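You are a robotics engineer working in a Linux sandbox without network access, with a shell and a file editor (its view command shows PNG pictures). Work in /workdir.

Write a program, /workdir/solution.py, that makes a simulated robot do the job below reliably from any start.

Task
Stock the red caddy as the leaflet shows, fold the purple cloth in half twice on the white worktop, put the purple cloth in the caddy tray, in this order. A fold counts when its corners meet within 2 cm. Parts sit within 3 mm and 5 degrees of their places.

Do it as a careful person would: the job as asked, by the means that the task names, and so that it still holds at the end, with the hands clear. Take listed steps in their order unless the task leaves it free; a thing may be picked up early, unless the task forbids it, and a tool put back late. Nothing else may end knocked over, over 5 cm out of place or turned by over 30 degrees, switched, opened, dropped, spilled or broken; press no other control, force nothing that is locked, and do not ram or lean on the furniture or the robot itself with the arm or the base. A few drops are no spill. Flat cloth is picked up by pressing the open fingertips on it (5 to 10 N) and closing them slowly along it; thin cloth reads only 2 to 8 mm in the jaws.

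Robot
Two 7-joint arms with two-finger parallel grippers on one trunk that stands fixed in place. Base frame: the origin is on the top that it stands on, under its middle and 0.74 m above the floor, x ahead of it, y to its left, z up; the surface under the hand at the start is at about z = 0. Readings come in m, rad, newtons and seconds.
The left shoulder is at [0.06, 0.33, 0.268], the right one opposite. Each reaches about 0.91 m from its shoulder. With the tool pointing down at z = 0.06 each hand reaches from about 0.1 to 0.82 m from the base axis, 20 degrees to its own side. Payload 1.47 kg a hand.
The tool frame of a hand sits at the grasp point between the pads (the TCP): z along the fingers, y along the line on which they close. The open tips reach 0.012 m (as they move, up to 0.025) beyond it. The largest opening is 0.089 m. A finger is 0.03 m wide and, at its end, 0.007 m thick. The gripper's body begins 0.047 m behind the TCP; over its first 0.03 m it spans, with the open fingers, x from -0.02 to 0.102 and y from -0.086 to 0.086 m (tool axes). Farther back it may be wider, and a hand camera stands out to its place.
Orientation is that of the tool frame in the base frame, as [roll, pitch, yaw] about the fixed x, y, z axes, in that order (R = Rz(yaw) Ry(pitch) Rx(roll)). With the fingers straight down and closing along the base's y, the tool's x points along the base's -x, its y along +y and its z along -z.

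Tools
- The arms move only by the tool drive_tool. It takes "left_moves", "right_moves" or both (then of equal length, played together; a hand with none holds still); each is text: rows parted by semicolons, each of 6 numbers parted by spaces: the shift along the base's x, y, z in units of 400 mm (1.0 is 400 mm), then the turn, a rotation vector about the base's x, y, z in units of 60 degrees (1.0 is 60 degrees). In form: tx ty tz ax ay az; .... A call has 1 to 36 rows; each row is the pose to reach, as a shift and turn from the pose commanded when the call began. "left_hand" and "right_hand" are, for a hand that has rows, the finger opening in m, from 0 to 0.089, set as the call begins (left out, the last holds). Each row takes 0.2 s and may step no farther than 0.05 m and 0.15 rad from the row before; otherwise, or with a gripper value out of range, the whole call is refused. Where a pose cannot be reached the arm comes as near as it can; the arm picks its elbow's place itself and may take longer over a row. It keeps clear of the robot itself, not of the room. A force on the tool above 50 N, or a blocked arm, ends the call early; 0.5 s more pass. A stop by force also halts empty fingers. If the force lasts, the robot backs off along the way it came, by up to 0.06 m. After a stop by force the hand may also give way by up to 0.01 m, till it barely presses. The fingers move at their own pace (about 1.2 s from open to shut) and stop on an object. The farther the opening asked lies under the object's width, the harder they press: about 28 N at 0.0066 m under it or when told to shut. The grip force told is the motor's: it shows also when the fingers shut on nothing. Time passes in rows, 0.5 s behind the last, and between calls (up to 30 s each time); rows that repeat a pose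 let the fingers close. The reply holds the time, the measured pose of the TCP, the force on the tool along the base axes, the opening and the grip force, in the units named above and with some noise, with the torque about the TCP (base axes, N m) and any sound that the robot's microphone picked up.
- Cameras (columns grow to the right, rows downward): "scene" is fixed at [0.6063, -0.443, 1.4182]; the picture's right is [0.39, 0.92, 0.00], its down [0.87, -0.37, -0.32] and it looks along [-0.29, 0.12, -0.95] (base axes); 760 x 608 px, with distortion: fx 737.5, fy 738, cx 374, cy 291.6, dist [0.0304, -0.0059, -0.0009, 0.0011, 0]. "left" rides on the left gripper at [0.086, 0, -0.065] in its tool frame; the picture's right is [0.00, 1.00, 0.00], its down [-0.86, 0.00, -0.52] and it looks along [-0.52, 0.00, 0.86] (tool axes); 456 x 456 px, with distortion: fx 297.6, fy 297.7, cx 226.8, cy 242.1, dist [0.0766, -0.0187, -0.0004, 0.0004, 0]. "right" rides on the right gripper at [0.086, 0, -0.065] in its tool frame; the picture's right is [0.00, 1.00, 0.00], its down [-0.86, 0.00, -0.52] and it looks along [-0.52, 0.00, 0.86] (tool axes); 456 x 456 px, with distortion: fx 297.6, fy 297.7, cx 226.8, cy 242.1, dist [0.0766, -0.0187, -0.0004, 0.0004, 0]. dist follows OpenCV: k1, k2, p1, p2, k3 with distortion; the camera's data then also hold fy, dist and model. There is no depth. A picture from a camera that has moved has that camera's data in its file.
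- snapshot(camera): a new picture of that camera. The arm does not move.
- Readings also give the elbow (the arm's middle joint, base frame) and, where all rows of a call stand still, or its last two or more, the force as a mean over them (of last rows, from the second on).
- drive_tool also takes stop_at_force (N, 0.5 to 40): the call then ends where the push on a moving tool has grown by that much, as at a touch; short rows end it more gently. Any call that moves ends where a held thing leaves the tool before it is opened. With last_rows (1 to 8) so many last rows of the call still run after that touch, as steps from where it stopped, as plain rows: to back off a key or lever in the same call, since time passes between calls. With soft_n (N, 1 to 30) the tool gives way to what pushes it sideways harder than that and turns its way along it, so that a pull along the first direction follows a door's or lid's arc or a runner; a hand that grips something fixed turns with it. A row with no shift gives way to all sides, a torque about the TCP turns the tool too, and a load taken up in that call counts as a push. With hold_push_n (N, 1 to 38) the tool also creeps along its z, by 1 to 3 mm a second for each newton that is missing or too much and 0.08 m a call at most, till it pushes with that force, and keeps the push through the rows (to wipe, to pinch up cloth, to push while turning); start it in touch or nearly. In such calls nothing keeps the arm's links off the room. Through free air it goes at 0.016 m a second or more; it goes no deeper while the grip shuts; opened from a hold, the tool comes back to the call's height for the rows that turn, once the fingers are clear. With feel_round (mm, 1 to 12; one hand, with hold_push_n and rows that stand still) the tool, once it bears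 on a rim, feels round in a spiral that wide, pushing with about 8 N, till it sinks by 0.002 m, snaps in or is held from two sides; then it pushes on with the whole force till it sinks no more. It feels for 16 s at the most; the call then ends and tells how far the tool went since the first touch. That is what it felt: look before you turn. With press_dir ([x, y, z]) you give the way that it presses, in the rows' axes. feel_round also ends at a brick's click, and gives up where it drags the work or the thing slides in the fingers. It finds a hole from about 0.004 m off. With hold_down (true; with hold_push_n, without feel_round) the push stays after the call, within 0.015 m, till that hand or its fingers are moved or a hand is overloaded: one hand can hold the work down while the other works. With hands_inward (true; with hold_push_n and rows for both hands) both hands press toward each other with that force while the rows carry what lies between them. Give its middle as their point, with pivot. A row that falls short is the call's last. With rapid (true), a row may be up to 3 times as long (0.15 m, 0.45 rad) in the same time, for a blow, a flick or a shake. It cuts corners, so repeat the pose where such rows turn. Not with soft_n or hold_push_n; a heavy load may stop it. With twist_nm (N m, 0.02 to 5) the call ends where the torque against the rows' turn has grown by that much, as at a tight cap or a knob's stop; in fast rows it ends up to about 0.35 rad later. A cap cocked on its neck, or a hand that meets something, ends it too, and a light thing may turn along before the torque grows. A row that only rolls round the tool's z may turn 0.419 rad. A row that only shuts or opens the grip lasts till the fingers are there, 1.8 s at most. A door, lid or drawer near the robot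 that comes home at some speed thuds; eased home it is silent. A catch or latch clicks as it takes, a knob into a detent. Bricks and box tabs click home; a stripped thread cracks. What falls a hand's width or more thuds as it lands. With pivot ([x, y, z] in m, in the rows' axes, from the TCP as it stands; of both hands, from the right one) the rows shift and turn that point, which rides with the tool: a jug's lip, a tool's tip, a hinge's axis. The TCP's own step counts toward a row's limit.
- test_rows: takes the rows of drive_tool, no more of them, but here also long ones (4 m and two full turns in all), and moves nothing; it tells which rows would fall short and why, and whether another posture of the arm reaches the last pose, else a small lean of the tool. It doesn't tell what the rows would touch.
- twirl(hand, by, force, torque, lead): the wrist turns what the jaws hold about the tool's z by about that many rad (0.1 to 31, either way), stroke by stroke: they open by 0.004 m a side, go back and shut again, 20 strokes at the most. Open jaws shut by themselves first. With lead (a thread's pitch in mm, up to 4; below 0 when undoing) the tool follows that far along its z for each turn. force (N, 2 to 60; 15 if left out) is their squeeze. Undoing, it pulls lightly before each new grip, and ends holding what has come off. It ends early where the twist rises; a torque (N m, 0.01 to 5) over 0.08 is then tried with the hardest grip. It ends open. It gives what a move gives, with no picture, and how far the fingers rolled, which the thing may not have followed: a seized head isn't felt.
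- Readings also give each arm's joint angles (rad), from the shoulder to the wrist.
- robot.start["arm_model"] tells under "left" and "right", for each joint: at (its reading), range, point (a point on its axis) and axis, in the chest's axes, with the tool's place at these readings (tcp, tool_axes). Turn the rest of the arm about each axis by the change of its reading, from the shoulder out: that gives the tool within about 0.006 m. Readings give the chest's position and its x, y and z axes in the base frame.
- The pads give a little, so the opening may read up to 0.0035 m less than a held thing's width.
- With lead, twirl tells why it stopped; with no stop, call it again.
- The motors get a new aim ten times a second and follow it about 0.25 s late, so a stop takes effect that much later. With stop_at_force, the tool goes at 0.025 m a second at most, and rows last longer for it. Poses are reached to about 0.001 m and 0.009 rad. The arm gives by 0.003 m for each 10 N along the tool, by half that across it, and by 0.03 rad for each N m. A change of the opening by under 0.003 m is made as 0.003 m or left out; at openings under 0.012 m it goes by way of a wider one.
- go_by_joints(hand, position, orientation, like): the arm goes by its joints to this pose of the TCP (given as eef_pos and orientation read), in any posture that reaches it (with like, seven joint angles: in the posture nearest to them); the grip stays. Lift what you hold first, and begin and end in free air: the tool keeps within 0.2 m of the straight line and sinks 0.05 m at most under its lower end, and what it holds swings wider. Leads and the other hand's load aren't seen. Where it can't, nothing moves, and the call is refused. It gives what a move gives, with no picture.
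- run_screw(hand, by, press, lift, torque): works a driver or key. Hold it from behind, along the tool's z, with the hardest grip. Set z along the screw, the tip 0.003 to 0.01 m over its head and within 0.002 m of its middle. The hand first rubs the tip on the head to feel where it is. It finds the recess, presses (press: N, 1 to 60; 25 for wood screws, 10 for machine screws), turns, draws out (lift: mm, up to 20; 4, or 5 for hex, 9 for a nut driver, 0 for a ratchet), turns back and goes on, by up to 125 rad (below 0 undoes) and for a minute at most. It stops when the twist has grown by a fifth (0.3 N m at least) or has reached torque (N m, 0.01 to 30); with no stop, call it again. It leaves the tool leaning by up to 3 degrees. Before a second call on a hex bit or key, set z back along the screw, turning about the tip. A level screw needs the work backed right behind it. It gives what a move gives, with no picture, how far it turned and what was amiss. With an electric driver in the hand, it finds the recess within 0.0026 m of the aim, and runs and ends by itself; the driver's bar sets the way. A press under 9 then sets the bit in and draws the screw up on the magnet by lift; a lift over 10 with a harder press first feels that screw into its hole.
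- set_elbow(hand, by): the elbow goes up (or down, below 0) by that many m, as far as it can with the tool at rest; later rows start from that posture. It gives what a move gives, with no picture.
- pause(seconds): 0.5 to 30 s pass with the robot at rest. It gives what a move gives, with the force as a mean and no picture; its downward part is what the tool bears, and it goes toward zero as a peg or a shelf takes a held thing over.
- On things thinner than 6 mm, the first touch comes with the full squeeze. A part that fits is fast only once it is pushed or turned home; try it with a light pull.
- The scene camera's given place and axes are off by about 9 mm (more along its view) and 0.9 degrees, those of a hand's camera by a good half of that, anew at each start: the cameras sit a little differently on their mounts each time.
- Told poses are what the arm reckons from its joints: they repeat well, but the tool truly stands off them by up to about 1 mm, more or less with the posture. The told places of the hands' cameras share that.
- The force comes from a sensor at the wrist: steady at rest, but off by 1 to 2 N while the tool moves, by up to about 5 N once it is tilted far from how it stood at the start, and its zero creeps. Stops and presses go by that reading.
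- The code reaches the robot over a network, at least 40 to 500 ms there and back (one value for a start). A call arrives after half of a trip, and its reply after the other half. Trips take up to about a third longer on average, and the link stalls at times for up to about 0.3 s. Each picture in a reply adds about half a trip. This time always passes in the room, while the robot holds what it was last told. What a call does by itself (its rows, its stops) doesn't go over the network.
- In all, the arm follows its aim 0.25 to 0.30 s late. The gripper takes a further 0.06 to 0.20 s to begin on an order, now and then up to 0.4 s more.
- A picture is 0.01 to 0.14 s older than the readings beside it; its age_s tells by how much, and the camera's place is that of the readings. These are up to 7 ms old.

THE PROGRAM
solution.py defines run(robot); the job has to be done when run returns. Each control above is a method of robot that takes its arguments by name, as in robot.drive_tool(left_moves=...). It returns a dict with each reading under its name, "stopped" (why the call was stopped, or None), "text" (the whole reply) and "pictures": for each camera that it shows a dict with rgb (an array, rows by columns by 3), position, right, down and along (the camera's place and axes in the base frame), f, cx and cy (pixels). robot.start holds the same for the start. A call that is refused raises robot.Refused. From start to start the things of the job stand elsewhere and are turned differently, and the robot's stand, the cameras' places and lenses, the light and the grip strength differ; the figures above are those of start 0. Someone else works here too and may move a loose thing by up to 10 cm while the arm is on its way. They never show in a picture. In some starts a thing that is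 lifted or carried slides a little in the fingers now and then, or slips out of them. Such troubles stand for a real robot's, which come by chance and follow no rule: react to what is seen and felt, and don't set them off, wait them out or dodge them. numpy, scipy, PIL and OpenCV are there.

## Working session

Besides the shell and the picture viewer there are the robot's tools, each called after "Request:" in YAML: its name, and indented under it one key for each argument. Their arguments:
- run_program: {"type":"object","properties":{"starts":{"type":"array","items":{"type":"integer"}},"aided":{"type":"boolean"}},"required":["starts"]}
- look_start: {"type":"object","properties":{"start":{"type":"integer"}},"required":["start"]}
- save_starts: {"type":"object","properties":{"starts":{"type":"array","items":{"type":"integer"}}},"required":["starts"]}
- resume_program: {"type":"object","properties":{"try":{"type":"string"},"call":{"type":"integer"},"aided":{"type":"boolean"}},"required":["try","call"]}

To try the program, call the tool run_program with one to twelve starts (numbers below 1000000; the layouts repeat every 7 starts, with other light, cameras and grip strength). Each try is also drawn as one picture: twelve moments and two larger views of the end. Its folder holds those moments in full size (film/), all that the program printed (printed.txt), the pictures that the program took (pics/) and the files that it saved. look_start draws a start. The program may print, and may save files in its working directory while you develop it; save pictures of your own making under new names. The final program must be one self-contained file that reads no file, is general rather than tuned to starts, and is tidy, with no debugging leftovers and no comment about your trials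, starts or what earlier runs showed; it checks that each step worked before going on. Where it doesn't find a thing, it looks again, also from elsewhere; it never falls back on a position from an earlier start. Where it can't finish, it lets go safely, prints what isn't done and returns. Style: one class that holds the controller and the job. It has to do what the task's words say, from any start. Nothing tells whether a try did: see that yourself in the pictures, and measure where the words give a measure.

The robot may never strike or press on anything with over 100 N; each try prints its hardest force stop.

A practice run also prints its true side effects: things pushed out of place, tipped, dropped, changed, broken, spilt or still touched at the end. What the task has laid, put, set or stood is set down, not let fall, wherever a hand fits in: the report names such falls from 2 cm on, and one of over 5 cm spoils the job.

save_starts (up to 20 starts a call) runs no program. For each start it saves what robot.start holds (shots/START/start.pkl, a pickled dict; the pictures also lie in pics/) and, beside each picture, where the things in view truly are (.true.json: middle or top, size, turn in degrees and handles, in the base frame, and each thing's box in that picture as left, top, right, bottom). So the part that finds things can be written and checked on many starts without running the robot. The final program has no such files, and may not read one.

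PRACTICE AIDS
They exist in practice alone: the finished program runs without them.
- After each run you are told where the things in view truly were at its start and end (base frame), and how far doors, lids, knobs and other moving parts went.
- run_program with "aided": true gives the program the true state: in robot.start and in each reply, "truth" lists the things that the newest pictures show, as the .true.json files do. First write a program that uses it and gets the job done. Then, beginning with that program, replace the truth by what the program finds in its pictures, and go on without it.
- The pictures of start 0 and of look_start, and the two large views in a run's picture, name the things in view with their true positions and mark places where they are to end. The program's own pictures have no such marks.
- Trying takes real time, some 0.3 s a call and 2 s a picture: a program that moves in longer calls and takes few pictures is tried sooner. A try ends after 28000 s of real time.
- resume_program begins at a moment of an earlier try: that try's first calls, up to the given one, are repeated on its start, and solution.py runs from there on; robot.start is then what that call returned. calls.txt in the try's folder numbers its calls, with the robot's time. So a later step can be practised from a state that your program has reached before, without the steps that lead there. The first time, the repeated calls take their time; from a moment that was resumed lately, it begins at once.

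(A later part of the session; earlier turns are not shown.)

```bash
cd /workdir && cat src/10_vision.py
```

```text
# ---------------------------------------------------------------- pictures

def view_of(picture, mount, opening, white):
    """A hand camera's picture, balanced to the worktop's `white`, with its lens and corrected place."""
    told_axes = Rotation.from_matrix(np.column_stack([picture[k] for k in ("right", "down", "along")])).as_matrix()
    view = SimpleNamespace(
        rgb=np.asarray(picture["rgb"], np.float32) / np.float32(white),
        focal=np.array([picture["f"], picture["fy"]]), middle=np.array([picture["cx"], picture["cy"]]),
        dist=np.array(picture["dist"], float), told=(np.array(picture["position"], float), told_axes))
    remount(view, mount)
    covered = np.zeros(view.rgb.shape[:2], np.uint8)
    for low, high in hand_boxes(opening)[:6]:
        corners = np.stack(np.meshgrid(*zip(low, high)), -1).reshape(-1, 3)
        pixels = project(view, view.told[0] + (corners - CAMERA_AT) @ CAMERA_AXES.T @ told_axes.T)
        cv2.fillConvexPoly(covered, cv2.convexHull(pixels.astype(np.int32)), 1)
    view.free = cv2.dilate(covered, np.ones((11, 11), np.uint8)) == 0
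    view.free[[0, 1, -2, -1], :] = view.free[:, [0, 1, -2, -1]] = False
    hue, tint, light = cv2.split(cv2.cvtColor(cv2.GaussianBlur(view.rgb, (0, 0), 0.8), cv2.COLOR_RGB2HSV))
    view.masks = {name: ((hue - low) % 360 < high - low) & (tint > least) & (light > 0.1)
                  for name, (low, high, least) in HUES.items()}
    view.masks["black"] = (light < 0.42) & (tint < 0.45)
    view.masks["white"] = (light > 0.4) & (tint < 0.3) & ~view.masks["purple"]
    return view


def remount(view, mount):
    """Sets a view's camera off its told place by `mount`: a shift and a turn in the camera's axes."""
    view.eye = view.told[0] + view.told[1] @ mount[:3]
    view.axes = view.told[1] @ turn(mount[3:])


def project(view, points):
    ahead = (points - view.eye) @ view.axes
    depth = np.maximum(ahead[..., 2], 1e-3)
    x, y = np.clip(ahead[..., 0] / depth, -9, 9), np.clip(ahead[..., 1] / depth, -9, 9)
    k1, k2, p1, p2 = view.dist[:4]
    square = np.minimum(x * x + y * y, 1.6)
    gain = 1 + k1 * square + k2 * square ** 2
    return np.stack([x * gain + 2 * p1 * x * y + p2 * (square + 2 * x * x),
                     y * gain + 2 * p2 * x * y + p1 * (square + 2 * y * y)], -1) * view.focal + view.middle


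def pick(image, pixels):
    """The image's nearest values at the pixels; beyond its border, the border's."""
    column = np.clip(np.rint(pixels[..., 0]), 0, image.shape[1] - 1).astype(np.intp)
    row = np.clip(np.rint(pixels[..., 1]), 0, image.shape[0] - 1).astype(np.intp)
    return image[row, column]


def sample(image, pixels):
    """The image's interpolated values at a two-dimensional array of pixels."""
    return cv2.remap(np.asarray(image, np.float32), pixels.astype(np.float32), None, cv2.INTER_LINEAR,
                     borderMode=cv2.BORDER_REPLICATE)


def plan_grid(low, high, step, z):
    """Level points: x grows with the row and y with the column."""
    x, y = np.meshgrid(np.arange(low[0], high[0], step), np.arange(low[1], high[1], step), indexing="ij")
    return np.dstack([x, y, np.full_like(x, z)])


def white_of(view):
    """The colour of the bare worktop in a view that shows enough of it."""
    pixels = project(view, plan_grid((0.0, -0.8), (0.38, 0.38), 0.01, 0.0))
    colours = pick(view.rgb, pixels)[pick(view.free, pixels)]
    plain = colours[colours.min(1) > 0.62 * colours.max(1)]
    return np.median(plain[plain.sum(1) >= np.percentile(plain.sum(1), 50)], axis=0)


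def peak(curves):
    """Where each row is highest, to a fraction of a step, and how high."""
    best = np.clip(curves.argmax(1), 1, curves.shape[1] - 2)
    before, top, after = (curves[np.arange(len(curves)), best + k] for k in (-1, 0, 1))
    return best + np.clip(0.5 * (before - after) / np.minimum(before - 2 * top + after, -1e-9), -1, 1), top


def across(view, points, tangents):
    """The pixels of points on curves, and the curves' normals in the picture."""
    pixels = project(view, points)
    along = unit(project(view, points + 1e-3 * tangents) - pixels)
    return pixels, np.stack([along[..., 1], -along[..., 0]], -1)


# ---------------------------------------------------------------- the caddy

def rough_caddy(view):
    """(x, y, yaw) of the caddy from its red tray beside its dark row of sockets, or None."""
    step = 0.006
    grid = plan_grid((-0.2, -0.6), (0.6, 0.6), step, 0.025)
    pixels = project(view, grid)
    red, dark, white = (np.float32(pick(view.masks[name] & view.free, pixels)) for name in ("red", "black", "white"))
    offsets = plan_grid((-0.3, -0.3), (0.301, 0.301), step, 0.0)
    best = (0.0, None)
    for yaw in range(-180, 180, 4):
        x, y = offsets @ heading(yaw), np.abs(offsets @ heading(yaw + 90))
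        tray = np.float32((x > TRAY[0]) & (x < TRAY[1]) & (y < TRAY[3]))
        row = np.float32((np.abs(x) < TRAY[0]) & (y < TRAY[3]))
        score = sum(cv2.filter2D(image, -1, kernel, borderType=cv2.BORDER_CONSTANT)
                    for image, kernel in ((red - white, tray), (dark - white - red / 2, row))) / tray.sum()
        at = np.unravel_index(score.argmax(), score.shape)
        if score[at] > best[0]:
            best = (score[at], np.r_[grid[at][:2], yaw])
    return best[1] if best[0] > 0.5 else None


def rim_points(caddy, parts, out=0.0):
    """Points on the sockets' rims (or `out` beyond them), except where neighbouring rims touch."""
    angles = np.radians([a for a in range(0, 360, 6) if abs(a % 180 - 90) > 22])
    return np.concatenate([on_caddy(caddy, np.multiply.outer(np.cos(angles), part.ring + out),
                                    part.seat + np.multiply.outer(np.sin(angles), part.ring + out), RIM_Z)
                           for part in parts])


def match_rims(view, caddy, parts, spread):
    """The caddy's place, within `spread` of the given one, at which the rims show best; and how well."""
    grid = plan_grid(caddy[:2] - 0.2, caddy[:2] + 0.2, 0.001, RIM_Z)
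    pixels = project(view, grid)
    light = cv2.GaussianBlur(sample(view.rgb.max(2), pixels), (0, 0), 0.8)
    ridge = cv2.morphologyEx(light, cv2.MORPH_TOPHAT, cv2.getStructuringElement(cv2.MORPH_ELLIPSE, (7, 7)))
    ridge = np.minimum(ridge / 0.12, 1.0) * pick(view.free, pixels)
    shifts = plan_grid((-spread, -spread), (spread, spread), 0.001, 0.0).reshape(-1, 3)
    best = (-1.0, None)
    for yaw in caddy[2] + np.arange(-400 * spread, 400 * spread + 0.1, 1.0):
        cells = (rim_points(np.r_[caddy[:2], yaw], parts) + shifts[:, None] - grid[0, 0]) / 0.001
        scores = pick(ridge, cells[..., 1::-1]).mean(1)
        if scores.max() > best[0]:
            best = (scores.max(), np.r_[caddy[:2] + shifts[scores.argmax(), :2], yaw])
    return best[1], best[0]


def measure_rims(view, caddy, parts, hidden=None):
    """Which of the rim points show clearly, and the pixels at which they truly lie."""
    step = 0.00025
    outs = np.arange(-18, 19) * step
    pixels = project(view, rim_points(caddy, parts, outs))
    slope = ndimage.gaussian_filter1d(sample(view.rgb.max(2), pixels), 1.5, axis=1, order=1)
    (inner, rise), (outer, fall) = peak(slope[:, :21]), peak(-slope[:, 16:])
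    outer += 16
    clear = pick(view.free if hidden is None else view.free & ~hidden, pixels).all(1)
    good = np.flatnonzero(clear & (np.minimum(rise, fall) > 0.006) & (np.abs((outer - inner) * step - 0.003) < 0.0012))
    share = ((inner + outer)[good] / 2 / (len(outs) - 1))[:, None]
    return good, pixels[good, 0] * (1 - share) + pixels[good, -1] * share


def rim_misses(view, caddy, parts, good, pixels):
    """How far, in pixels across the rims, the measured points lie from the modelled ones."""
    points = rim_points(caddy, parts)[good]
    outward = rim_points(caddy, parts, 1.0)[good] - points
    modelled, normals = across(view, points, np.cross(UP, outward))
    return np.sum((pixels - modelled) * normals, axis=1)


def fit_caddy(views, caddy, parts):
    """The camera's mounting error and the caddy's place that fit the rims in several views, and the misfit."""
    found = []
    for view in views:
        place, score = match_rims(view, caddy, parts, 0.022)
        if score > 0.45:
            found.append((view, measure_rims(view, place, parts)))

    def misses(values):
        for view, _ in found:
            remount(view, values[:6])
        rims = [rim_misses(view, values[6:], parts, *marks) for view, marks in found]
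        return np.concatenate(rims + [values[:3] / 0.005, values[3:6] / 0.012])

    if len(found) < 3:
        return None
    values = np.r_[np.zeros(6), caddy]
    for _ in range(2):
        fit = least_squares(misses, values, loss="soft_l1", f_scale=0.3, x_scale=[1e-3] * 8 + [0.1])
        values = fit.x
        misses(values)
        found = [(view, measure_rims(view, values[6:], parts)) for view, _ in found]
    return values[:6], values[6:], float(np.median(np.abs(fit.fun)))


def refit_caddy(view, caddy, parts, hidden=None):
    """The caddy's place corrected by the rims in one view, or None if too little of them shows there."""
    place = match_rims(view, caddy, parts, 0.003)[0]
    for _ in range(2):
        marks = measure_rims(view, place, parts, hidden)
        if len(marks[0]) < 15:
            return None
        place = least_squares(
            lambda v: np.r_[rim_misses(view, v, parts, *marks), (v - caddy) / (0.005, 0.005, 0.1)],
            place, loss="soft_l1", f_scale=0.3, x_scale=[1e-3, 1e-3, 0.1]).x
    return place if np.median(np.abs(rim_misses(view, place, parts, *marks))) < 0.5 else None


# ---------------------------------------------------------------- the parts

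def facing(view, feet, axes):
    """For parts at `feet`: the ways toward the camera and sideways, and the camera's distance and height."""
    to_eye = view.eye - feet
    height = np.sum(to_eye * axes, -1, keepdims=True)
    level = to_eye - height * axes
    return unit(level), np.cross(axes, unit(level)), np.linalg.norm(level, axis=-1, keepdims=True), height


def paint_share(view, part, feet, axes):
    """For each of many poses: how much of the part's colours shows there, and whether it is in sight."""
    toward = facing(view, feet, axes)[0]
    shares, sights = [], []
    for colour, low, high in part.paint:
        heights = np.linspace(low, high, int((high - low) / 0.015) + 3)[1:-1]
        pixels = project(view, feet[:, None] + heights[:, None] * axes[:, None]
                         + radius_at(part, heights)[:, None] * toward[:, None])
        shares.append(pick(view.masks[colour], pixels))
        sights.append(pick(view.free, pixels))
    shares, sights = np.hstack(shares), np.hstack(sights)
    return (shares & sights).sum(1) / np.maximum(sights.sum(1), 1), sights.mean(1) > 0.6


def edge_share(view, part, feet, axes):
    """For each of many poses: how much of the part's outline the picture's edges follow."""
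    if not hasattr(view, "edges"):
        logs = cv2.GaussianBlur(np.log(view.rgb + 0.15), (0, 0), 0.9)
        gx, gy = cv2.Sobel(logs, -1, 1, 0, scale=1 / 8), cv2.Sobel(logs, -1, 0, 1, scale=1 / 8)
        xx, xy, yy = (cv2.GaussianBlur(g.sum(2), (0, 0), 1.2) for g in (gx * gx, gx * gy, gy * gy))
        view.edges = np.dstack([xx - yy, 2 * xy]) / (xx + yy + 4e-4)[..., None] * view.free[..., None]
    toward, side, distance, eye_height = (v[:, None] for v in facing(view, feet, axes))
    feet, axes, top = feet[:, None], axes[:, None], height_of(part)
    heights = np.tile(np.linspace(0.06, 0.94, 7) * top, 2)[:, None]
    radii = radius_at(part, heights)
    cosine = np.minimum(radii / distance, 1.0)
    points = [feet + heights * axes + radii * (cosine * toward + np.repeat([[1], [-1]], 7, 0) * side
                                               * np.sqrt(1 - cosine ** 2))]
    tangents = [np.broadcast_to(axes, points[0].shape)]
    angles = np.radians([[-55], [-28], [0], [28], [55]])
    for radius, height, sign in [(*part.profile[0], np.where(eye_height < 0, -1, 1)),
                                 (*part.profile[-1], np.where(eye_height > top, -1, 1)),
                                 *((*line, 1) for line in part.lines)]:
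        points.append(feet + height * axes + radius * (sign * np.cos(angles) * toward + np.sin(angles) * side))
        tangents.append(np.cos(angles) * side - sign * np.sin(angles) * toward)
    pixels, normals = across(view, np.concatenate(points, 1), np.concatenate(tangents, 1))
    edges = pick(view.edges, pixels)
    follows = edges[..., 0] * (normals[..., 0] ** 2 - normals[..., 1] ** 2) + edges[..., 1] * 2 * normals.prod(-1)
    starts = [0, 7, *range(14, follows.shape[1], 5)]
    sums, counts = (np.add.reduceat(np.float32(a), starts, axis=1) for a in (follows, pick(view.free, pixels)))
    return (np.sqrt(np.maximum(sums, 0.0) * counts).sum(1) / np.maximum(counts.sum(1), 20)) ** 2


def best_pose(views, part, feet, axes):
    """The pose among many that the views bear out best, as (foot, axis, score from 0 to 1)."""
    total, count = np.zeros(len(feet)), np.zeros(len(feet))
    for view in views:
        for first in range(0, len(feet), 40000):
            some = np.arange(first, min(first + 40000, len(feet)))
            paint, sight = paint_share(view, part, feet[some], axes[some])
            count[some] += sight
            likely = sight & (paint > 0.4)
            total[some[likely]] += paint[likely] * edge_share(view, part, feet[some[likely]], axes[some[likely]])
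    scores = total / np.maximum(count, min(len(views), 2))
    best = scores.argmax()
    return feet[best], axes[best], float(scores[best])


def standing_poses(places):
    return places, np.tile(UP, (len(places), 1))


def lying_poses(part, places, rises, every):
    """A part on its side with its middle over each place, on supports of these heights, turned every so often."""
    axes = np.array([heading(degrees) for degrees in range(0, 360, every)])
    middles = (places[:, None] + np.outer(np.add(rises, part.grip / 2), UP)).reshape(-1, 1, 3)
    return (middles - axes * height_of(part) / 2).reshape(-1, 3), np.tile(axes, (len(middles), 1))


def bent(foot, axis, about):
    """Makes poses of five values: a shift, and a turn across the axis about the point `about` up the part."""
    first = unit(np.cross(axis, UP if abs(axis[2]) < 0.7 else heading(0)))
    second = np.cross(axis, first)

    def pose_of(values):
        turned = unit(axis + values[3] * first + values[4] * second)
        return foot + values[:3] + about * (axis - turned), turned
    return pose_of


def outline(view, part, foot, axis):
    """The visible outline of a part as (height, radius, angle from the camera's side, runs round it)."""
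    distance, eye_height = (float(v[0]) for v in facing(view, foot, axis)[2:])
    corners = np.array([(0.0, 0.0), *part.profile, (0.0, height_of(part))])
    normals = unit(np.diff(corners, axis=0)[:, ::-1] * (1, -1))
    angles = np.radians(np.arange(5, 360, 10))
    marks = []
    for k, (radius, height) in enumerate(corners[1:-1]):
        to_eye = np.c_[distance * np.cos(angles) - radius, np.full(len(angles), eye_height - height)]
        fronts = unit(to_eye) @ normals[k:k + 2].T
        marks += [(height, radius, a, 1) for a in angles[fronts.prod(1) < -0.004]]
    for radius, height in part.lines:
        if view.focal[0] * distance / (distance ** 2 + (eye_height - height) ** 2) > 1200:
            marks += [(height, radius, a, 1) for a in np.radians(np.arange(-48, 49, 6))]
    for (radius, low), (upper, high) in zip(part.profile, part.profile[1:]):
        if radius == upper and distance > 1.2 * radius:
            marks += [(height, radius, sign * np.arccos(radius / distance), 0)
                      for height in np.arange(low + 0.004, high - 0.003, 0.004) for sign in (1, -1)]
    marks = np.array(marks)
    points = np.c_[marks[:, 1] * np.cos(marks[:, 2]), marks[:, 1] * np.sin(marks[:, 2]), marks[:, 0]]
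    rays = points[:, None] + np.arange(0.002, 0.1, 0.003)[:, None] * unit((distance, 0, eye_height) - points)[:, None]
    return marks[(np.hypot(rays[..., 0], rays[..., 1]) > radius_at(part, rays[..., 2]) - 0.0003).all(1)]


def outline_pixels(view, marks, foot, axis):
    toward, side = facing(view, foot, axis)[:2]
    height, radius, angle, circle = marks.T[..., None]
    return across(view, foot + height * axis + radius * (np.cos(angle) * toward + np.sin(angle) * side),
                  np.where(circle > 0, np.cos(angle) * side - np.sin(angle) * toward, axis))


def fit_part(views, part, pose_of, spreads, reaches=(5, 3, 2)):
    """Fits the outline; `pose_of` makes (foot, axis) of values that are expected within `spreads` of zero.

    Returns the foot, the axis and the share of the outline that lies on edges.
    """
    values = np.zeros(len(spreads))
    for reach in reaches:
        found = []
        for view in views:
            marks = outline(view, part, *pose_of(values))
            pixels, normals = outline_pixels(view, marks, *pose_of(values))
            offsets = np.arange(-2 * reach - 4, 2 * reach + 5) / 2
            strips = pixels[:, None] + offsets[:, None] * normals[:, None]
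            slope = np.linalg.norm(ndimage.gaussian_filter1d(sample(view.rgb, strips), 1.6, axis=1, order=1), axis=2)
            at, strength = peak((np.sqrt(slope) * np.exp(-0.5 * (offsets / (0.8 * reach + 0.5)) ** 2))[:, 3:-3])
            edge = pixels + (offsets[3] + at / 2)[:, None] * normals
            shown = pick(view.free, pixels)
            found.append((view, marks[shown], edge[shown], np.clip((strength[shown] - 0.05) / 0.08, 0.0, 1.0)))

        def misses(trial, weighted=True):
            rows = []
            for view, marks, edge, weight in found:
                pixels, normals = outline_pixels(view, marks, *pose_of(trial))
                rows.append(np.sum((edge - pixels) * normals, axis=1) * (weight if weighted else 1.0))
            return np.concatenate(rows + [0.5 * trial / spreads] * weighted)

        values = least_squares(misses, values, loss="cauchy", f_scale=reach / 4, x_scale=spreads).x
    held = (np.abs(misses(values, False)) < 1.0) & (np.concatenate([weight for *_, weight in found]) > 0.2)
    return (*pose_of(values), held.sum() / max(len(held), 30))


def covered_by(view, part, foot, axis):
    """The pixels that a part hides."""
    toward, side = facing(view, foot, axis)[:2]
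    angles = np.radians(np.arange(0, 360, 20))[:, None]
    points = np.vstack([foot + height * axis + (radius + 0.002) * (np.cos(angles) * toward + np.sin(angles) * side)
                        for radius, height in part.profile])
    mask = np.zeros(view.free.shape, np.uint8)
    cv2.fillConvexPoly(mask, cv2.convexHull(project(view, points).astype(np.int32)), 1)
    return mask > 0
```

```bash
cd /workdir && cat src/20_motion.py
```

```text
class Job:
    """Drives the two arms through the whole job."""

    def __init__(self, robot):
        self.robot = robot
        self.state = robot.start
        self.arms = robot.start["arm_model"]
        self.chest = np.array(robot.start["chest position"], float)
        self.aim = {hand: self.pose(hand) for hand in HANDS}
        self.mount = {hand: np.zeros(6) for hand in HANDS}
        self.caddy = None
        self.white = {hand: np.full(3, 200.0) for hand in HANDS}
        self.loose = {}
        self.bare = None
        self.stocked = []

    # ------------------------------------------------------------ the arms

    def pose(self, hand):
        return (np.array(self.state[hand + "_eef_pos"], float),
                Rotation.from_euler("xyz", self.state[hand + "_orientation"]).as_matrix())

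    def opening(self, hand):
        return self.state[hand + "_width"]

    def base(self, hand):
        return at_height(self.chest + self.arms[hand]["point"][0], 0.0)

    def around(self, hand, degrees, radius, z):
        return at_height(self.base(hand) + radius * heading(degrees), z)

    def chain(self, hand, angles):
        """The tool's pose and every joint's point and axis at these joint angles."""
        arm = self.arms[hand]
        axes, shift, points, lines = np.eye(3), np.zeros(3), [], []
        for point, axis, change in zip(arm["point"], unit(arm["axis"]), np.subtract(angles, arm["at"])):
            points.append(axes @ (self.chest + point) + shift)
            lines.append(axes @ axis)
            step = turn(lines[-1] * change)
            axes, shift = step @ axes, step @ (shift - points[-1]) + points[-1]
        return (axes @ (self.chest + arm["tcp"]) + shift, axes @ np.transpose(arm["tool_axes"]),
                np.array(points), np.array(lines))

    def posture(self, hand, position, axes):
        """Joint angles with the elbow up for a tool pose, and how far they miss it."""
        limits = np.array(self.arms[hand]["range"])
        sign = np.sign(self.arms[hand]["axis"][0][2])
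        way = bearing(position - 0.247 * axes[:, 2] - self.base(hand))
        roll = wrap(way - bearing(np.cross(axes[:, 1], -UP)))
        angles = np.array([np.radians(way) * sign, -0.3, 0.0, 2.0, 0.0, 1.4, np.radians(roll) * sign])
        for _ in range(60):
            now, now_axes, points, lines = self.chain(hand, angles)
            miss = np.r_[position - now, 0.3 * turn_between(now_axes, axes), -0.3 * angles[2]]
            if np.linalg.norm(miss) < 3e-4:
                break
            slope = np.vstack([np.cross(lines, now - points).T, 0.3 * lines.T, 0.3 * np.eye(7)[2]])
            step = np.linalg.solve(slope.T @ slope + 1e-4 * np.eye(7), slope.T @ miss)
            angles = np.clip(angles + step * min(1.0, 0.5 / np.abs(step).max()), limits[:, 0], limits[:, 1])
        return angles, float(np.linalg.norm(miss))

    def rows_text(self, hand, poses):
        start, start_axes = self.aim[hand]
        rows, before = [], np.zeros(3)
        for position, axes in poses:
            vector = turn_between(start_axes, axes)
            before = min(vector, vector - 2 * np.pi * unit(vector), key=lambda v: np.linalg.norm(v - before))
            rows.append(" ".join(f"{v:.5f}" for v in np.r_[(position - start) / 0.4, before / np.radians(60)]))
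        return "; ".join(rows)

    def reaches(self, hand, *poses):
        reply = self.robot.test_rows(**{hand + "_moves": self.rows_text(hand, poses)})
        return "short" not in reply["text"]

    def drive(self, ways, step=0.045, jaws=None, rest=0, **options):
        """Takes each hand through its poses, together; returns why the motion was stopped, if it was."""
        rows = {hand: [self.aim[hand]] for hand in ways}
        for goals in zip(*ways.values()):
            legs = {}
            for hand, (position, axes) in zip(ways, goals):
                start, start_axes = rows[hand][-1]
                legs[hand] = (start, position - start, start_axes, turn_between(start_axes, axes))
            count = max(1, *(int(np.ceil(max(np.linalg.norm(shift) / step, np.linalg.norm(vector) / 0.14)))
                             for _, shift, _, vector in legs.values()))
            for hand, (start, shift, start_axes, vector) in legs.items():
                rows[hand] += [(start + shift * s, turn(vector * s) @ start_axes)
                               for s in np.arange(1, count + 1) / count]
        rows = {hand: poses[1:] + poses[-1:] * rest for hand, poses in rows.items()}
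        for first in range(0, len(next(iter(rows.values()))), 36):
            call = {hand + "_moves": self.rows_text(hand, poses[first:first + 36]) for hand, poses in rows.items()}
            call.update({hand + "_hand": float(width) for hand, width in (jaws or {}).items()})
            self.state = self.robot.drive_tool(**call, **options)
            for hand, poses in rows.items():
                self.aim[hand] = poses[first:first + 36][-1]
                if self.state["stopped"] or "hold_push_n" in options:
                    self.aim[hand] = self.pose(hand)
            if self.state["stopped"]:
                break
        return self.state["stopped"]

    def move(self, hand, *poses, jaws=None, **options):
        return self.drive({hand: poses}, jaws=None if jaws is None else {hand: jaws}, **options)

    def shift(self, hand, by, **options):
        return self.move(hand, (self.aim[hand][0] + by, self.aim[hand][1]), **options)

    def set_jaws(self, hand, width):
        return self.move(hand, self.aim[hand], jaws=width)

    def arrived(self, hand, position, within=0.004):
        return np.linalg.norm(self.pose(hand)[0] - position) < within

    def swing(self, hand, position, axes):
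        """Goes by the joints, through free air, into the elbow-up posture for this pose."""
        like = self.posture(hand, position, axes)[0]
        try:
            self.state = self.robot.go_by_joints(
                hand=hand, position=position.tolist(), like=like.tolist(),
                orientation=Rotation.from_matrix(axes).as_euler("xyz").tolist())
        except self.robot.Refused:
            return False
        there = not self.state["stopped"] and self.arrived(hand, position)
        self.aim[hand] = (position, axes) if there else self.pose(hand)
        return there

    def arc(self, hand, position, axes, radius=0.26):
        """Poses that lead round the arm's own column, at least `radius` from it, without winding up the wrist."""
        ends = []
        for p, a in (self.aim[hand], (position, axes)):
            out = p - self.base(hand)
            way, yaw = bearing(out), bearing(np.cross(a[:, 1], -UP))
            lean = turn(-np.radians(way) * UP) @ turn_between(tool(yaw), a)
            ends.append(np.r_[way, np.hypot(*out[:2]), p[2], wrap(yaw - way), lean])
        sweep = abs(ends[1][0] - ends[0][0])
        count = int(max(sweep / 5, abs(ends[1][0] + ends[1][3] - ends[0][0] - ends[0][3]) / 7.5,
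                        abs(ends[1][1] - ends[0][1]) / 0.03, np.linalg.norm(ends[1][4:] - ends[0][4:]) / 0.13)) + 1
        poses = []
        for s in np.arange(1, count) / count:
            way, out, z, roll, *lean = ends[0] + s * (ends[1] - ends[0])
            out += max(radius - out, 0.0) * min(1.0, sweep * min(s, 1 - s) / 25)
            poses.append((self.around(hand, way, out, z), turn(turn(np.radians(way) * UP) @ lean) @ tool(way + roll)))
        return poses + [(position, axes)]

    def park(self, hand):
        """Turns an arm straight out to its own side, where it is least in the other's way."""
        way = 90.0 if hand == "left" else -90.0
        return self.swing(hand, self.around(hand, way, 0.52, 0.32), tool(way))

    def look(self, hand):
        """A new picture from a hand's camera, with the camera's corrected place."""
        picture = self.robot.snapshot(camera=hand)["pictures"][hand]
        return view_of(picture, self.mount[hand], self.opening(hand), self.white[hand])

    def look_from(self, hand, eye, target, side):
        """A view from this place, or None if the arm can't get its camera there."""
        return self.look(hand) if self.swing(hand, *aimed(np.array(eye, float), target, side)) else None
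```

```bash
cd /workdir && cat src/30_stock.py; cat dev/dbg.py dev/e9.py
```

```text
    # ------------------------------------------------------------ the caddy

    def search_caddy(self, hand):
        """Looks from one place after another till the caddy shows; returns that view."""
        for eye, side in (((0.42, 0.08, 0.36), -15), ((0.40, -0.12, 0.40), -30), ((0.42, 0.22, 0.40), 15),
                          ((0.45, 0.0, 0.50), 0)):
            view = self.look_from(hand, eye, at_height(eye - 0.2 * heading(side), 0.0), side)
            if view is None:
                continue
            self.white[hand] = self.white[hand] * white_of(view)
            view = self.look(hand)
            place = rough_caddy(view)
            if place is not None:
                self.caddy = place
                return view
        raise Trouble("the caddy was not found")

    def calibrate(self, hand):
        """Finds the caddy, and from its rims seen from several sides how the hand's camera truly sits."""
        for height in (0.24, 0.28, 0.21):
            self.mount[hand] = np.zeros(6)
            views = [self.search_caddy(hand)]
            row = on_caddy(self.caddy, 0.0, 0.0, RIM_Z)
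            for across_row, along_row, lower in ((0.18, 0.14, 0.0), (0.11, 0.0, 0.03), (0.12, -0.16, 0.0)):
                eye = on_caddy(self.caddy, across_row, along_row, height - lower)
                views.append(self.look_from(hand, eye, row, bearing(eye - row)))
            fit = fit_caddy([view for view in views if view is not None], self.caddy, PARTS)
            self.shift(hand, UP * (0.28 - self.aim[hand][0][2]))
            if fit is not None and fit[2] < 0.4:
                self.mount[hand], self.caddy = fit[:2]
                return
        raise Trouble("the caddy's sockets could not be measured")

    def refind_caddy(self):
        """Finds the caddy anew with the right hand, whatever already stands in it."""
        self.shift("right", UP * max(0.3 - self.aim["right"][0][2], 0.0))
        view = self.search_caddy("right")
        self.caddy = match_rims(view, self.caddy, PARTS, 0.02)[0]

    def seat(self, part):
        return on_caddy(self.caddy, 0.0, part.seat, FLOOR_Z)

    def obstacles(self, but=None):
        """Posts for the parts, wherever they are, and for the caddy's walls and its row."""
        posts = [BRACKET]
        for part in PARTS:
            if part in self.stocked:
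                posts += posts_of(part, self.seat(part))
            elif part is not but and part.name in self.loose:
                posts += posts_of(part, *self.loose[part.name])
        along, out = np.arange(TRAY[2], TRAY[3] + 0.01, 0.01), np.arange(-TRAY[0], TRAY[1], 0.01)
        walls = [(x, y) for x in (-TRAY[0], 0.0, TRAY[0] - 0.002, TRAY[1] + 0.002) for y in along]
        walls += [(x, y) for x in out for y in (TRAY[2] - 0.002, TRAY[3] + 0.002)]
        return posts + [(*on_caddy(self.caddy, x, y, 0.0)[:2], 0.003, RIM_Z) for x, y in walls]

    # ------------------------------------------------------------ finding the parts

    def survey(self, wide):
        """Looks over the worktop from several sides and notes where the loose parts are."""
        places = [(-20, 0.40), (-45, 0.40), (-70, 0.40), (-95, 0.40)]
        if wide:
            places = [(68, 0.66), (52, 0.55), (35, 0.45), (8, 0.40)] + places
        self.move("right", (at_height(self.aim["right"][0], max(self.aim["right"][0][2], 0.25)),
                            self.aim["right"][1]), jaws=JAWS_OPEN)
        views = [self.look("right") for way, radius in places
                 if self.swing("right", self.around("right", way, radius, 0.3), tool(way))]
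        grid = plan_grid((-0.15, -0.9), (0.42, 0.42 if wide else -0.1), 0.004, 0.0)
        self.bare = (grid, 0.004 * ndimage.distance_transform_edt(
            np.any([pick(view.masks["white"] & view.free, project(view, grid)) for view in views], axis=0)))
        grid = grid.reshape(-1, 3)
        for x, y, radius, _ in TALL:
            grid = grid[np.hypot(grid[:, 0] - x, grid[:, 1] - y) > radius + 0.01]
        self.loose = {}
        for part in sorted(PARTS, key=lambda p: p.paint[0][0] == "white"):
            if part in self.stocked:
                pose = (self.seat(part), UP)
            else:
                *pose, score = best_pose(views, part, *standing_poses(grid))
                if wide and score < 0.5:
                    *lying, lying_score = best_pose(views, part, *lying_poses(part, grid[::2], (0.002, 0.022), 15))
                    pose, score = (lying, lying_score) if lying_score > score else (pose, score)
                if score < 0.25:
                    continue
                self.loose[part.name] = tuple(pose)
            for view in views:
                view.free &= ~(covered_by(view, part, *pose) & ~view.masks["white"])

    def refresh(self, view, wanted):
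        """Checks the standing parts against a new view; returns whether the wanted one was seen."""
        seen = False
        for part in PARTS:
            foot, axis = self.loose.get(part.name, (None, None))
            if foot is None or axis[2] < 0.98 or not paint_share(view, part, foot[None], axis[None])[1][0]:
                continue
            for spread in (0.012, 0.125):
                places = plan_grid(foot[:2] - spread, foot[:2] + spread, 0.002, foot[2]).reshape(-1, 3)
                found, _, score = best_pose([view], part, *standing_poses(places))
                if score > 0.45:
                    found = fit_part([view], part, lambda v: (found + np.r_[v, 0.0], UP), np.full(2, 0.01))[0]
                    self.loose[part.name] = (found, UP)
                    seen |= part is wanted
                    break
        return seen

    def free_spot(self, part, near, far):
        """The place on the bare worktop, this far from the right arm's column, that has most room round it."""
        grid, room = (a[::3, ::3] for a in self.bare)
        out = grid - self.base("right")
        radius = np.linalg.norm(out, axis=2)
        room = np.where((radius > near) & (radius < far) & (out[..., 0] > 0.05) & (out[..., 1] < 0), room, 0.0)
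        for x, y, size, _ in self.obstacles(but=part):
            for inward in (0.0, 0.07, 0.14):
                room = np.minimum(room, np.linalg.norm(grid - inward * unit(out) - (x, y, 0), axis=2) - size + inward / 3)
        if room.max() < 0.05:
            raise Trouble("there is no free spot on the worktop")
        return grid[np.unravel_index(room.argmax(), room.shape)]

    # ------------------------------------------------------------ handling the parts

    def glide(self, position, axes, part=None, held=None, jaws=None):
        """Takes the right hand, and what it holds, to a pose: up, across no higher than needed, and down."""
        points = hand_points(jaws or self.opening("right"))[::3]
        if held is not None:
            points = np.vstack([points, part_points(part, *held)])
        poses = [self.aim["right"]] + self.arc("right", position, axes)
        posts = np.array(self.obstacles(but=part if held is not None else None))
        heights = []
        for at, turned in poses:
            spread = points @ turned.T
            over = np.hypot(*((at + spread)[:, None, :2] - posts[:, :2]).T) < posts[:, 2:3] + 0.028
            heights.append(max(0.08 - spread[:, 2].min(), np.max(over * (posts[:, 3:] + 0.025 - spread[:, 2]))))
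        heights = np.maximum(ndimage.maximum_filter1d(heights, 3), [at[2] for at, _ in poses])
        heights = np.max(heights - 0.02 * np.abs(np.subtract.outer(*[np.arange(len(poses))] * 2)), axis=1)
        path = [(at_height(at, z), turned) for (at, turned), z in zip(poses, heights)]
        if self.move("right", *path, (position, axes), step=0.035, jaws=jaws, rest=1):
            raise Trouble(self.state["stopped"])
        if not self.arrived("right", position):
            raise Trouble("the right hand could not get to its place")

    def best_grasp(self, options, opening, part):
        """Of (cost, position, axes) options, the cheapest with room for the hand that the arm reaches."""
        points, posts = hand_points(opening), self.obstacles(but=part) + TALL
        posts = [post for post in posts if np.hypot(*(options[0][1][:2] - post[:2])) < 0.22]
        ranked = []
        for cost, position, axes in options:
            roll = wrap(bearing(position - self.base("right")) - bearing(np.cross(axes[:, 1], -UP)))
            room = clearance(points @ axes.T + position, posts)
            if room > 0.0015 and abs(roll) < 160:
                ranked.append((cost + abs(roll) / 900 - min(room, 0.012) / 0.02, position, axes))
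        for _, position, axes in sorted(ranked, key=lambda option: option[0])[:12]:
            path = self.arc("right", at_height(position, max(position[2] + 0.06, 0.2)), axes)
            if self.reaches("right", *path[::-4][::-1], (position, axes)):
                return position, axes
        return None

    def take(self, part, position, axes):
        """Lowers the open hand round a part and closes on it."""
        if self.move("right", (position, axes), step=0.01, stop_at_force=4, rest=1):
            raise Trouble(f"the hand met something on its way down to the {part.name}")
        self.set_jaws("right", 0.0)
        if not part.grip * 0.75 < self.opening("right") < part.grip + 0.004:
            raise Trouble(f"the {part.name} was not between the fingers")
        foot, axis = self.loose.pop(part.name)
        foot = (foot - position) @ axes
        axis = unit(axis @ axes * (1, 0, 1))
        return foot * (1, 0, 1), axis

    def pick_standing(self, part):
        """Takes a standing part by its top; returns its foot and axis in the tool frame."""
        opening = min(part.grip + 0.024, JAWS_OPEN)
        for _ in range(4):
            foot = self.loose[part.name][0]
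            pads = foot + UP * (height_of(part) - part.depth - 0.008)
            out = foot - self.base("right")
            least = np.interp(np.hypot(*out[:2]), (0.11, 0.14, 0.2, 0.21), (20, 14, 7, 0))
            options = []
            for lean in (least, least + 8, least + 16):
                for roll in range(-150, 151, 15) if lean == 0 else range(-30, 31, 15):
                    axes = tool(bearing(out) + roll, lean)
                    options.append((lean / 30 + abs(roll) / 600, pads - 0.008 * axes[:, 2], axes))
            grasp = self.best_grasp(options, opening, part)
            if grasp is None:
                raise Trouble(f"there is no room to take the {part.name}")
            position, axes = grasp
            above = at_height(position, foot[2] + height_of(part) + 0.045)
            self.glide(above + unit(out) * least / 700, axes, jaws=opening)
            if not self.refresh(self.look("right"), part):
                raise Trouble(f"the {part.name} is not where it was")
            moved = self.loose[part.name][0] - foot
            if np.linalg.norm(moved) < 0.008:
                self.move("right", (above + moved - UP * 0.01, axes))
                return self.take(part, position + moved, axes)
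        raise Trouble(f"the {part.name} does not stay put")

    def measure_held(self, part, held, view):
        """The held part's foot and axis in the tool frame, as a view shows them."""
        if self.opening("right") < part.grip * 0.55:
            raise Trouble(f"the {part.name} slipped out of the hand")
        position, axes = self.pose("right")
        pads = float((UP * 0.008 - held[0]) @ held[1])
        slide, tilt, aside = (g.reshape(-1, 1) for g in np.meshgrid(
            np.arange(-0.004, 0.02, 0.0007), np.radians(np.arange(-5, 5.1, 0.5)), (-0.0008, 0.0, 0.0008)))
        sideways = np.cross((0, 1, 0), held[1])
        tilted = unit(held[1] + tilt * sideways)
        feet = held[0] + pads * held[1] - (pads + slide) * tilted + aside * sideways
        foot, axis, _ = best_pose([view], part, position + feet @ axes.T, tilted @ axes.T)
        foot, axis, share = fit_part([view], part, bent(foot, axis, pads),
                                     np.array([0.0005, 0.0005, 0.001, 0.01, 0.01]), reaches=(3, 2))
        return ((foot - position) @ axes, axis @ axes) if share > 0.4 else held

    def carried_to(self, held, foot, axes, axis=UP):
        """The tool pose, turned as little as may be from `axes`, that has the held part at `foot` along `axis`."""
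        way = np.cross(axes @ held[1], axis)
        axes = turn(unit(way) * np.arctan2(np.linalg.norm(way), axes @ held[1] @ axis)) @ axes
        return foot - axes @ held[0], axes

    def let_go(self, part, rise):
        self.set_jaws("right", min(part.grip + 0.012, JAWS_OPEN))
        self.shift("right", UP * rise, step=0.025)

    def set_down(self, part, held, foot, axes, axis=UP):
        """Sets the held part on the worktop by touch."""
        position, axes = self.carried_to(held, foot, axes, axis)
        self.glide(position + UP * 0.04, axes, part, held)
        position, axes = self.carried_to(self.measure_held(part, held, self.look("right")), foot, axes, axis)
        self.move("right", (position + UP * 0.012, axes), step=0.02)
        self.move("right", (position - UP * 0.012, axes), step=0.004, stop_at_force=3)
        self.set_jaws("right", min(part.grip + 0.03, JAWS_OPEN))
        self.shift("right", -0.05 * axes[:, 2] + UP * 0.03, step=0.025)
        self.loose[part.name] = (foot, axis)

    def measure_lying(self, part):
        """Looks at a fallen part from close by and from several sides; returns its foot and axis."""
        foot, axis = self.loose[part.name]
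        middle = foot + axis * height_of(part) / 2
        out = middle - self.base("right")
        ahead = np.interp(np.hypot(*out[:2]), (0.12, 0.3), (0.22, 0.12))
        views = [self.look_from("right", middle + ahead * heading(side) + UP * 0.26, middle, side)
                 for side in bearing(out) + np.array([-45, 0, 45])]
        views = [view for view in views if view is not None]
        places = plan_grid(middle[:2] - 0.04, middle[:2] + 0.04, 0.002, 0.0).reshape(-1, 3)
        foot, axis, score = best_pose(views, part, *lying_poses(part, places, np.arange(0, 0.045, 0.004), 6))
        if score < 0.2:
            raise Trouble(f"the fallen {part.name} is not where it was")
        fits = [fit_part(views, part, bent(end, way, height_of(part) / 2), np.array([0.005, 0.005, 0.005, 0.1, 0.1]))
                for end, way in ((foot, axis), (foot + axis * height_of(part), -axis))]
        self.loose[part.name] = max(fits, key=lambda fit: best_pose(views, part, fit[0][None], fit[1][None])[2])[:2]
        return self.loose[part.name]

    def pick_lying(self, part, height, turns):
        """Takes a fallen part this far from its foot, in one of the ways (yaw from its axis, lean, roll), or None."""
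        foot, axis = self.loose[part.name]
        opening, spot = min(part.grip + 0.018, JAWS_OPEN), foot + axis * height
        level = turn(np.cross(heading(bearing(axis)), axis))
        options = []
        for yaw, lean, roll in turns:
            axes = turn(axis * np.radians(roll)) @ level @ tool(bearing(axis) + yaw, lean)
            lowest = min((hand_points(width) @ axes.T)[:, 2].min() for width in (opening, part.grip))
            options.append((abs(roll) / 30, spot + UP * max(0.003 - part.grip / 2 - lowest, 0.0), axes))
        grasp = self.best_grasp(options, opening, part)
        if grasp is None:
            return None
        self.glide(grasp[0] + UP * (part.grip + 0.015), grasp[1], jaws=opening)
        return self.take(part, *grasp)

    def stand_up(self, part):
        """Stands a fallen part on the worktop; where it lies awkwardly, it is first laid out in the open."""
        for _ in range(4):
            axis = self.measure_lying(part)[1]
            spot = self.free_spot(part, 0.36, 0.46)
            way = bearing(spot - self.base("right"))
            held = self.pick_lying(part, height_of(part) - max(part.depth, 0.025), [(180, -45, 0), (180, -36, 0)])
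            if held is not None:
                return self.set_down(part, held, spot, tool(way, 45))
            held = self.pick_lying(part, height_of(part) / 2, [
                (yaw, lean, roll) for lean in (0, 15, -15) for yaw in (0, 180) for roll in (0, 12, -12)])
            if held is None:
                self.roll_free(part)
                continue
            camera_at_top = held[1][0] > 0
            axis = heading(way + (150 if camera_at_top else 180))
            self.set_down(part, held, spot + UP * part.grip / 2 - axis * height_of(part) / 2,
                          tool(way + 150 * camera_at_top), axis)
        raise Trouble(f"the fallen {part.name} could not be stood up")

    def roll_free(self, part):
        """Rolls a fallen part away from what it lies against, with the shut fingers on its back."""
        foot, axis = self.loose[part.name]
        middle = foot + axis * height_of(part) / 2
        posts, side = self.obstacles(but=part) + TALL, heading(bearing(axis) + 90)
        side = max(side, -side, key=lambda s: clearance(part_points(part, foot + 0.04 * s, axis), posts))
        top = middle + UP * (part.grip / 2 + tip_reach(0.0)) + side * 0.008
        grasp = self.best_grasp([(0.0, top + UP * rise, tool(bearing(side) + yaw))
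                                 for yaw in (0, 180) for rise in (0.0, 0.004)], 0.0, part)
        if grasp is None:
            raise Trouble(f"there is no room to get at the fallen {part.name}")
        self.glide(top + UP * 0.02, grasp[1], jaws=0.001)
        self.shift("right", -UP * 0.028, step=0.004, stop_at_force=2)
        self.shift("right", side * 0.04, step=0.002, hold_push_n=4, rest=3)
        self.shift("right", UP * 0.05, step=0.01)
        self.loose[part.name] = (foot + side * 0.02, axis)

    def socket_pose(self, part, held):
        """The tool pose that seats the held part, or holds it a few millimetres short where the hand needs that."""
        options = []
        for yaw in range(-180, 180, 8):
            position, axes = self.carried_to(held, self.seat(part), tool(yaw))
            options += [(short / 0.015, position + UP * short, axes) for short in (0.0, 0.005, 0.01)]
        return self.best_grasp(options, part.grip + 0.008, part)

    def insert(self, part, held, position, axes):
        """Measures part and socket from beside the socket, then lowers the part into it."""
        short = (position + axes @ held[0])[2] - FLOOR_Z
        for attempt in range(4):
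            beside = on_caddy(self.caddy, 0.05, part.seat, RIM_Z + 0.03)
            if attempt:
                self.move("right", self.carried_to(held, beside, axes), rest=1)
            else:
                self.glide(*self.carried_to(held, beside, axes), part, held)
            view = self.look("right")
            held = self.measure_held(part, held, view)
            position, axes = self.pose("right")
            hidden = covered_by(view, part, position + axes @ held[0], axes @ held[1])
            for other in self.stocked:
                hidden |= covered_by(view, other, self.seat(other) + UP * (RIM_Z - FLOOR_Z), UP)
            place = refit_caddy(view, self.caddy, PARTS, hidden)
            if place is None:
                self.refind_caddy()
                self.glide(*self.carried_to(held, on_caddy(self.caddy, 0.05, part.seat, 0.1), axes), part, held)
                continue
            self.caddy = place
            drift = self.aim["right"][0] - position, turn_between(axes, self.aim["right"][1])
            position, axes = self.carried_to(held, self.seat(part), axes)
            position, axes = position + drift[0], turn(drift[1]) @ axes
            over = position + UP * (RIM_Z - FLOOR_Z + 0.012)
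            if self.move("right", (over + UP * 0.012, axes), (over, axes), step=0.02, rest=1) \
                    or not self.arrived("right", over):
                raise Trouble(f"the {part.name} did not get over its socket")
            self.move("right", (position + UP * (short or -0.003), axes), step=0.005, stop_at_force=3, rest=1)
            if self.opening("right") < part.grip * 0.55:
                raise Trouble(f"the {part.name} slipped out of the hand")
            if attempt and (self.pose("right")[0] - position)[2] > 0.02:
                self.move("right", self.aim["right"], hold_push_n=8, feel_round=3, press_dir=[0, 0, -1], rest=2)
                self.move("right", (at_height(self.aim["right"][0], position[2] + short), axes),
                          step=0.005, stop_at_force=3)
            if (self.pose("right")[0] - position)[2] < 0.016:
                return self.let_go(part, max(0.2 - position[2], 0.06))
            self.shift("right", UP * 0.025)
        raise Trouble(f"the {part.name} does not go into its socket")

    def is_seated(self, part):
        """Whether the part shows in its socket, seen from over the tray."""
        for along in (0.0, -0.06, 0.06):
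            position = on_caddy(self.caddy, 0.06, part.seat + along, 0.23)
            self.move("right", *self.arc("right", position, tool(self.caddy[2])), jaws=JAWS_OPEN, rest=1)
            view = self.look("right")
            places = self.seat(part) + plan_grid((-0.004, -0.004), (0.005, 0.005), 0.001, 0.0).reshape(-1, 3)
            foot, _, score = best_pose([view], part, *standing_poses(places))
            foot, axis, _ = fit_part([view], part, bent(foot, UP, 0.0), np.array([0.002, 0.002, 0.002, 0.03, 0.03]))
            if score > 0.3 and axis[2] > 0.996 and np.linalg.norm(foot - self.seat(part)) < 0.006:
                return True
        return False

    def stock_part(self, part):
        if part.name not in self.loose:
            raise Trouble(f"the {part.name} was not found")
        if self.loose[part.name][1][2] < 0.98:
            self.stand_up(part)
        held = self.pick_standing(part)
        target = self.socket_pose(part, held)
        if target is None:
            spot = self.free_spot(part, 0.27, 0.42)
            self.set_down(part, held, spot, tool(bearing(spot - self.base("right"))))
            held = self.pick_standing(part)
            target = self.socket_pose(part, held)
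        if target is None:
            raise Trouble(f"the hand has no room at the {part.name}'s socket")
        self.insert(part, held, *target)
        if not self.is_seated(part):
            raise Trouble(f"the {part.name} does not show in its socket")

    def free_hand(self, part):
        """After a mishap: sets down what the right hand still holds, and opens it."""
        if self.state["right_gripper_force"] > 8 and self.opening("right") > part.grip * 0.55:
            position, axes = self.pose("right")
            held = (UP @ axes * (part.depth - height_of(part)), UP @ axes)
            self.shift("right", UP * 0.05)
            spot = self.free_spot(part, 0.27, 0.42)
            self.set_down(part, held, spot, tool(bearing(spot - self.base("right"))))
        else:
            self.shift("right", UP * 0.06, jaws=max(self.opening("right"), part.grip), step=0.025)

    def stock(self):
        self.survey(wide=False)
        for part in PARTS:
            for _ in range(4):
                try:
                    self.stock_part(part)
                    break
                except Trouble as trouble:
                    print(f"Trying again: {trouble}")
                    self.free_hand(part)
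                    if self.is_seated(part):
                        break
                    self.survey(wide=True)
            else:
                raise Trouble(f"the {part.name} could not be stocked")
            self.loose.pop(part.name, None)
            self.stocked.append(part)


import pickle, time
np.set_printoptions(precision=4, suppress=True, linewidth=170)
class Spy:
    """wraps the robot: saves every picture with the state, logs stops"""
    def __init__(s,robot,verbose=False):
        s._r=robot; s.Refused=robot.Refused; s.start=dict(robot.start); s.start.setdefault('arm_model',MODEL); s.last=s.start; s.n=0; s.tag=''; s.truth={}; s.verbose=verbose; s.t0=time.time()
        s.note(s.start)
    def note(s,r):
        for t in r.get('truth') or []: s.truth[t['name']]=t
    def __getattr__(s,name):
        f=getattr(s._r,name)
        def call(**kw):
            try: r=f(**kw)
            except s.Refused as x:
                print('  REFUSED',name,str(x)[:150]); raise
            if name=='snapshot':
                s.note(r); c=kw['camera']; d=dict(r['pictures'][c]); d['truth']=r.get('truth'); d['tag']=s.tag; d['hand']=c
                d['state']={k:v for k,v in s.last.items() if k not in('pictures','text','truth','arm_model')}
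                d['extra']=s.extra() if 'extra' in s.__dict__ else None
                pickle.dump(d,open(f's{s.n:03d}_{c}.pkl','wb')); s.n+=1
            elif name!='test_rows':
                s.last=r
                far='out of reach' in r['text']
                if far or (r['stopped'] and 'stop_at_force' not in kw) or s.verbose:
                    for h in HANDS:
                        if h+'_moves' in kw or kw.get('hand')==h: print(f"  [{r['time_s']:.1f}] {s.tag} {name} {h} {np.array(r[h+'_eef_pos'])} w {r[h+'_width']} F {r[h+'_ft_force']} q {np.round(r[h+'_joint angles'],2)} {'SHORT' if far else ''} {r['stopped'] or ''}")
                for l in r['text'].split('\n'):
                    if any(k in l.lower() for k in('sound','thud','heard','microphone')): print(f"  [{r['time_s']:.1f}] SOUND",l[:200])
            return r
        return call
import builtins
_logf=[None]
def print(*a,**k):
    if _logf[0] is None: _logf[0]=open('log.txt','w')
    builtins.print(*a,**k,file=_logf[0]); _logf[0].flush()
def brief(v):
    if isinstance(v,SimpleNamespace): return getattr(v,'name','view')
    if isinstance(v,np.ndarray): return str(np.round(v,4)).replace('\n','') if v.shape!=(3,3) else 'yaw%.0f/z%s'%(bearing(np.cross(v[:,1],-UP)),np.round(v[:,2],2)) if v.size<10 else 'arr'
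    if isinstance(v,(tuple,list)): return '('+', '.join(brief(x) for x in v)+')' if len(v)<6 else '[%d]'%len(v)
    if isinstance(v,float): return '%.4f'%v
    return str(v)[:60]
def trace(j,spy,names):
    spy.extra=lambda:dict(mount=dict(j.mount),white=dict(j.white),caddy=j.caddy)
    for n in names:
        def mk(n,f):
            def g(*a,**k):
                old=spy.tag; spy.tag=n
                try: r=f(*a,**k)
                except Trouble as e:
                    print(f"[{spy.last['time_s']:.0f}] {n} TROUBLE {str(e)[:90]}"); raise
                finally: spy.tag=old
                print(f"[{spy.last['time_s']:.0f} s{spy.n-1}] {n}",' '.join(brief(x) for x in a if isinstance(x,(SimpleNamespace,str)))[:30],'->',brief(r) if not(isinstance(r,np.ndarray) and r.size>12) else 'arr')
                if n=='survey': print('   ',{k:brief(v) for k,v in j.loose.items()})
                return r
            return g
        setattr(j,n,mk(n,getattr(j,n)))
def run(robot):
    spy=Spy(robot); j=Job(spy)
    trace(j,spy,['calibrate','survey','refresh','take','measure_held','insert','is_seated','stock_part','set_down','refind_caddy','free_hand','let_go','measure_lying','pick_lying','roll_free'])
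    try:
        j.park('right'); j.calibrate('left'); j.park('left'); j.calibrate('right'); print(j.mount,j.caddy,j.white)
        j.stock()
    except Trouble as e: print('GAVE UP',e)
    j.swing('right',np.array([0.33,-0.27,0.30]),tool(10)); j.look('right')
    print('real',time.time()-spy.t0)
```

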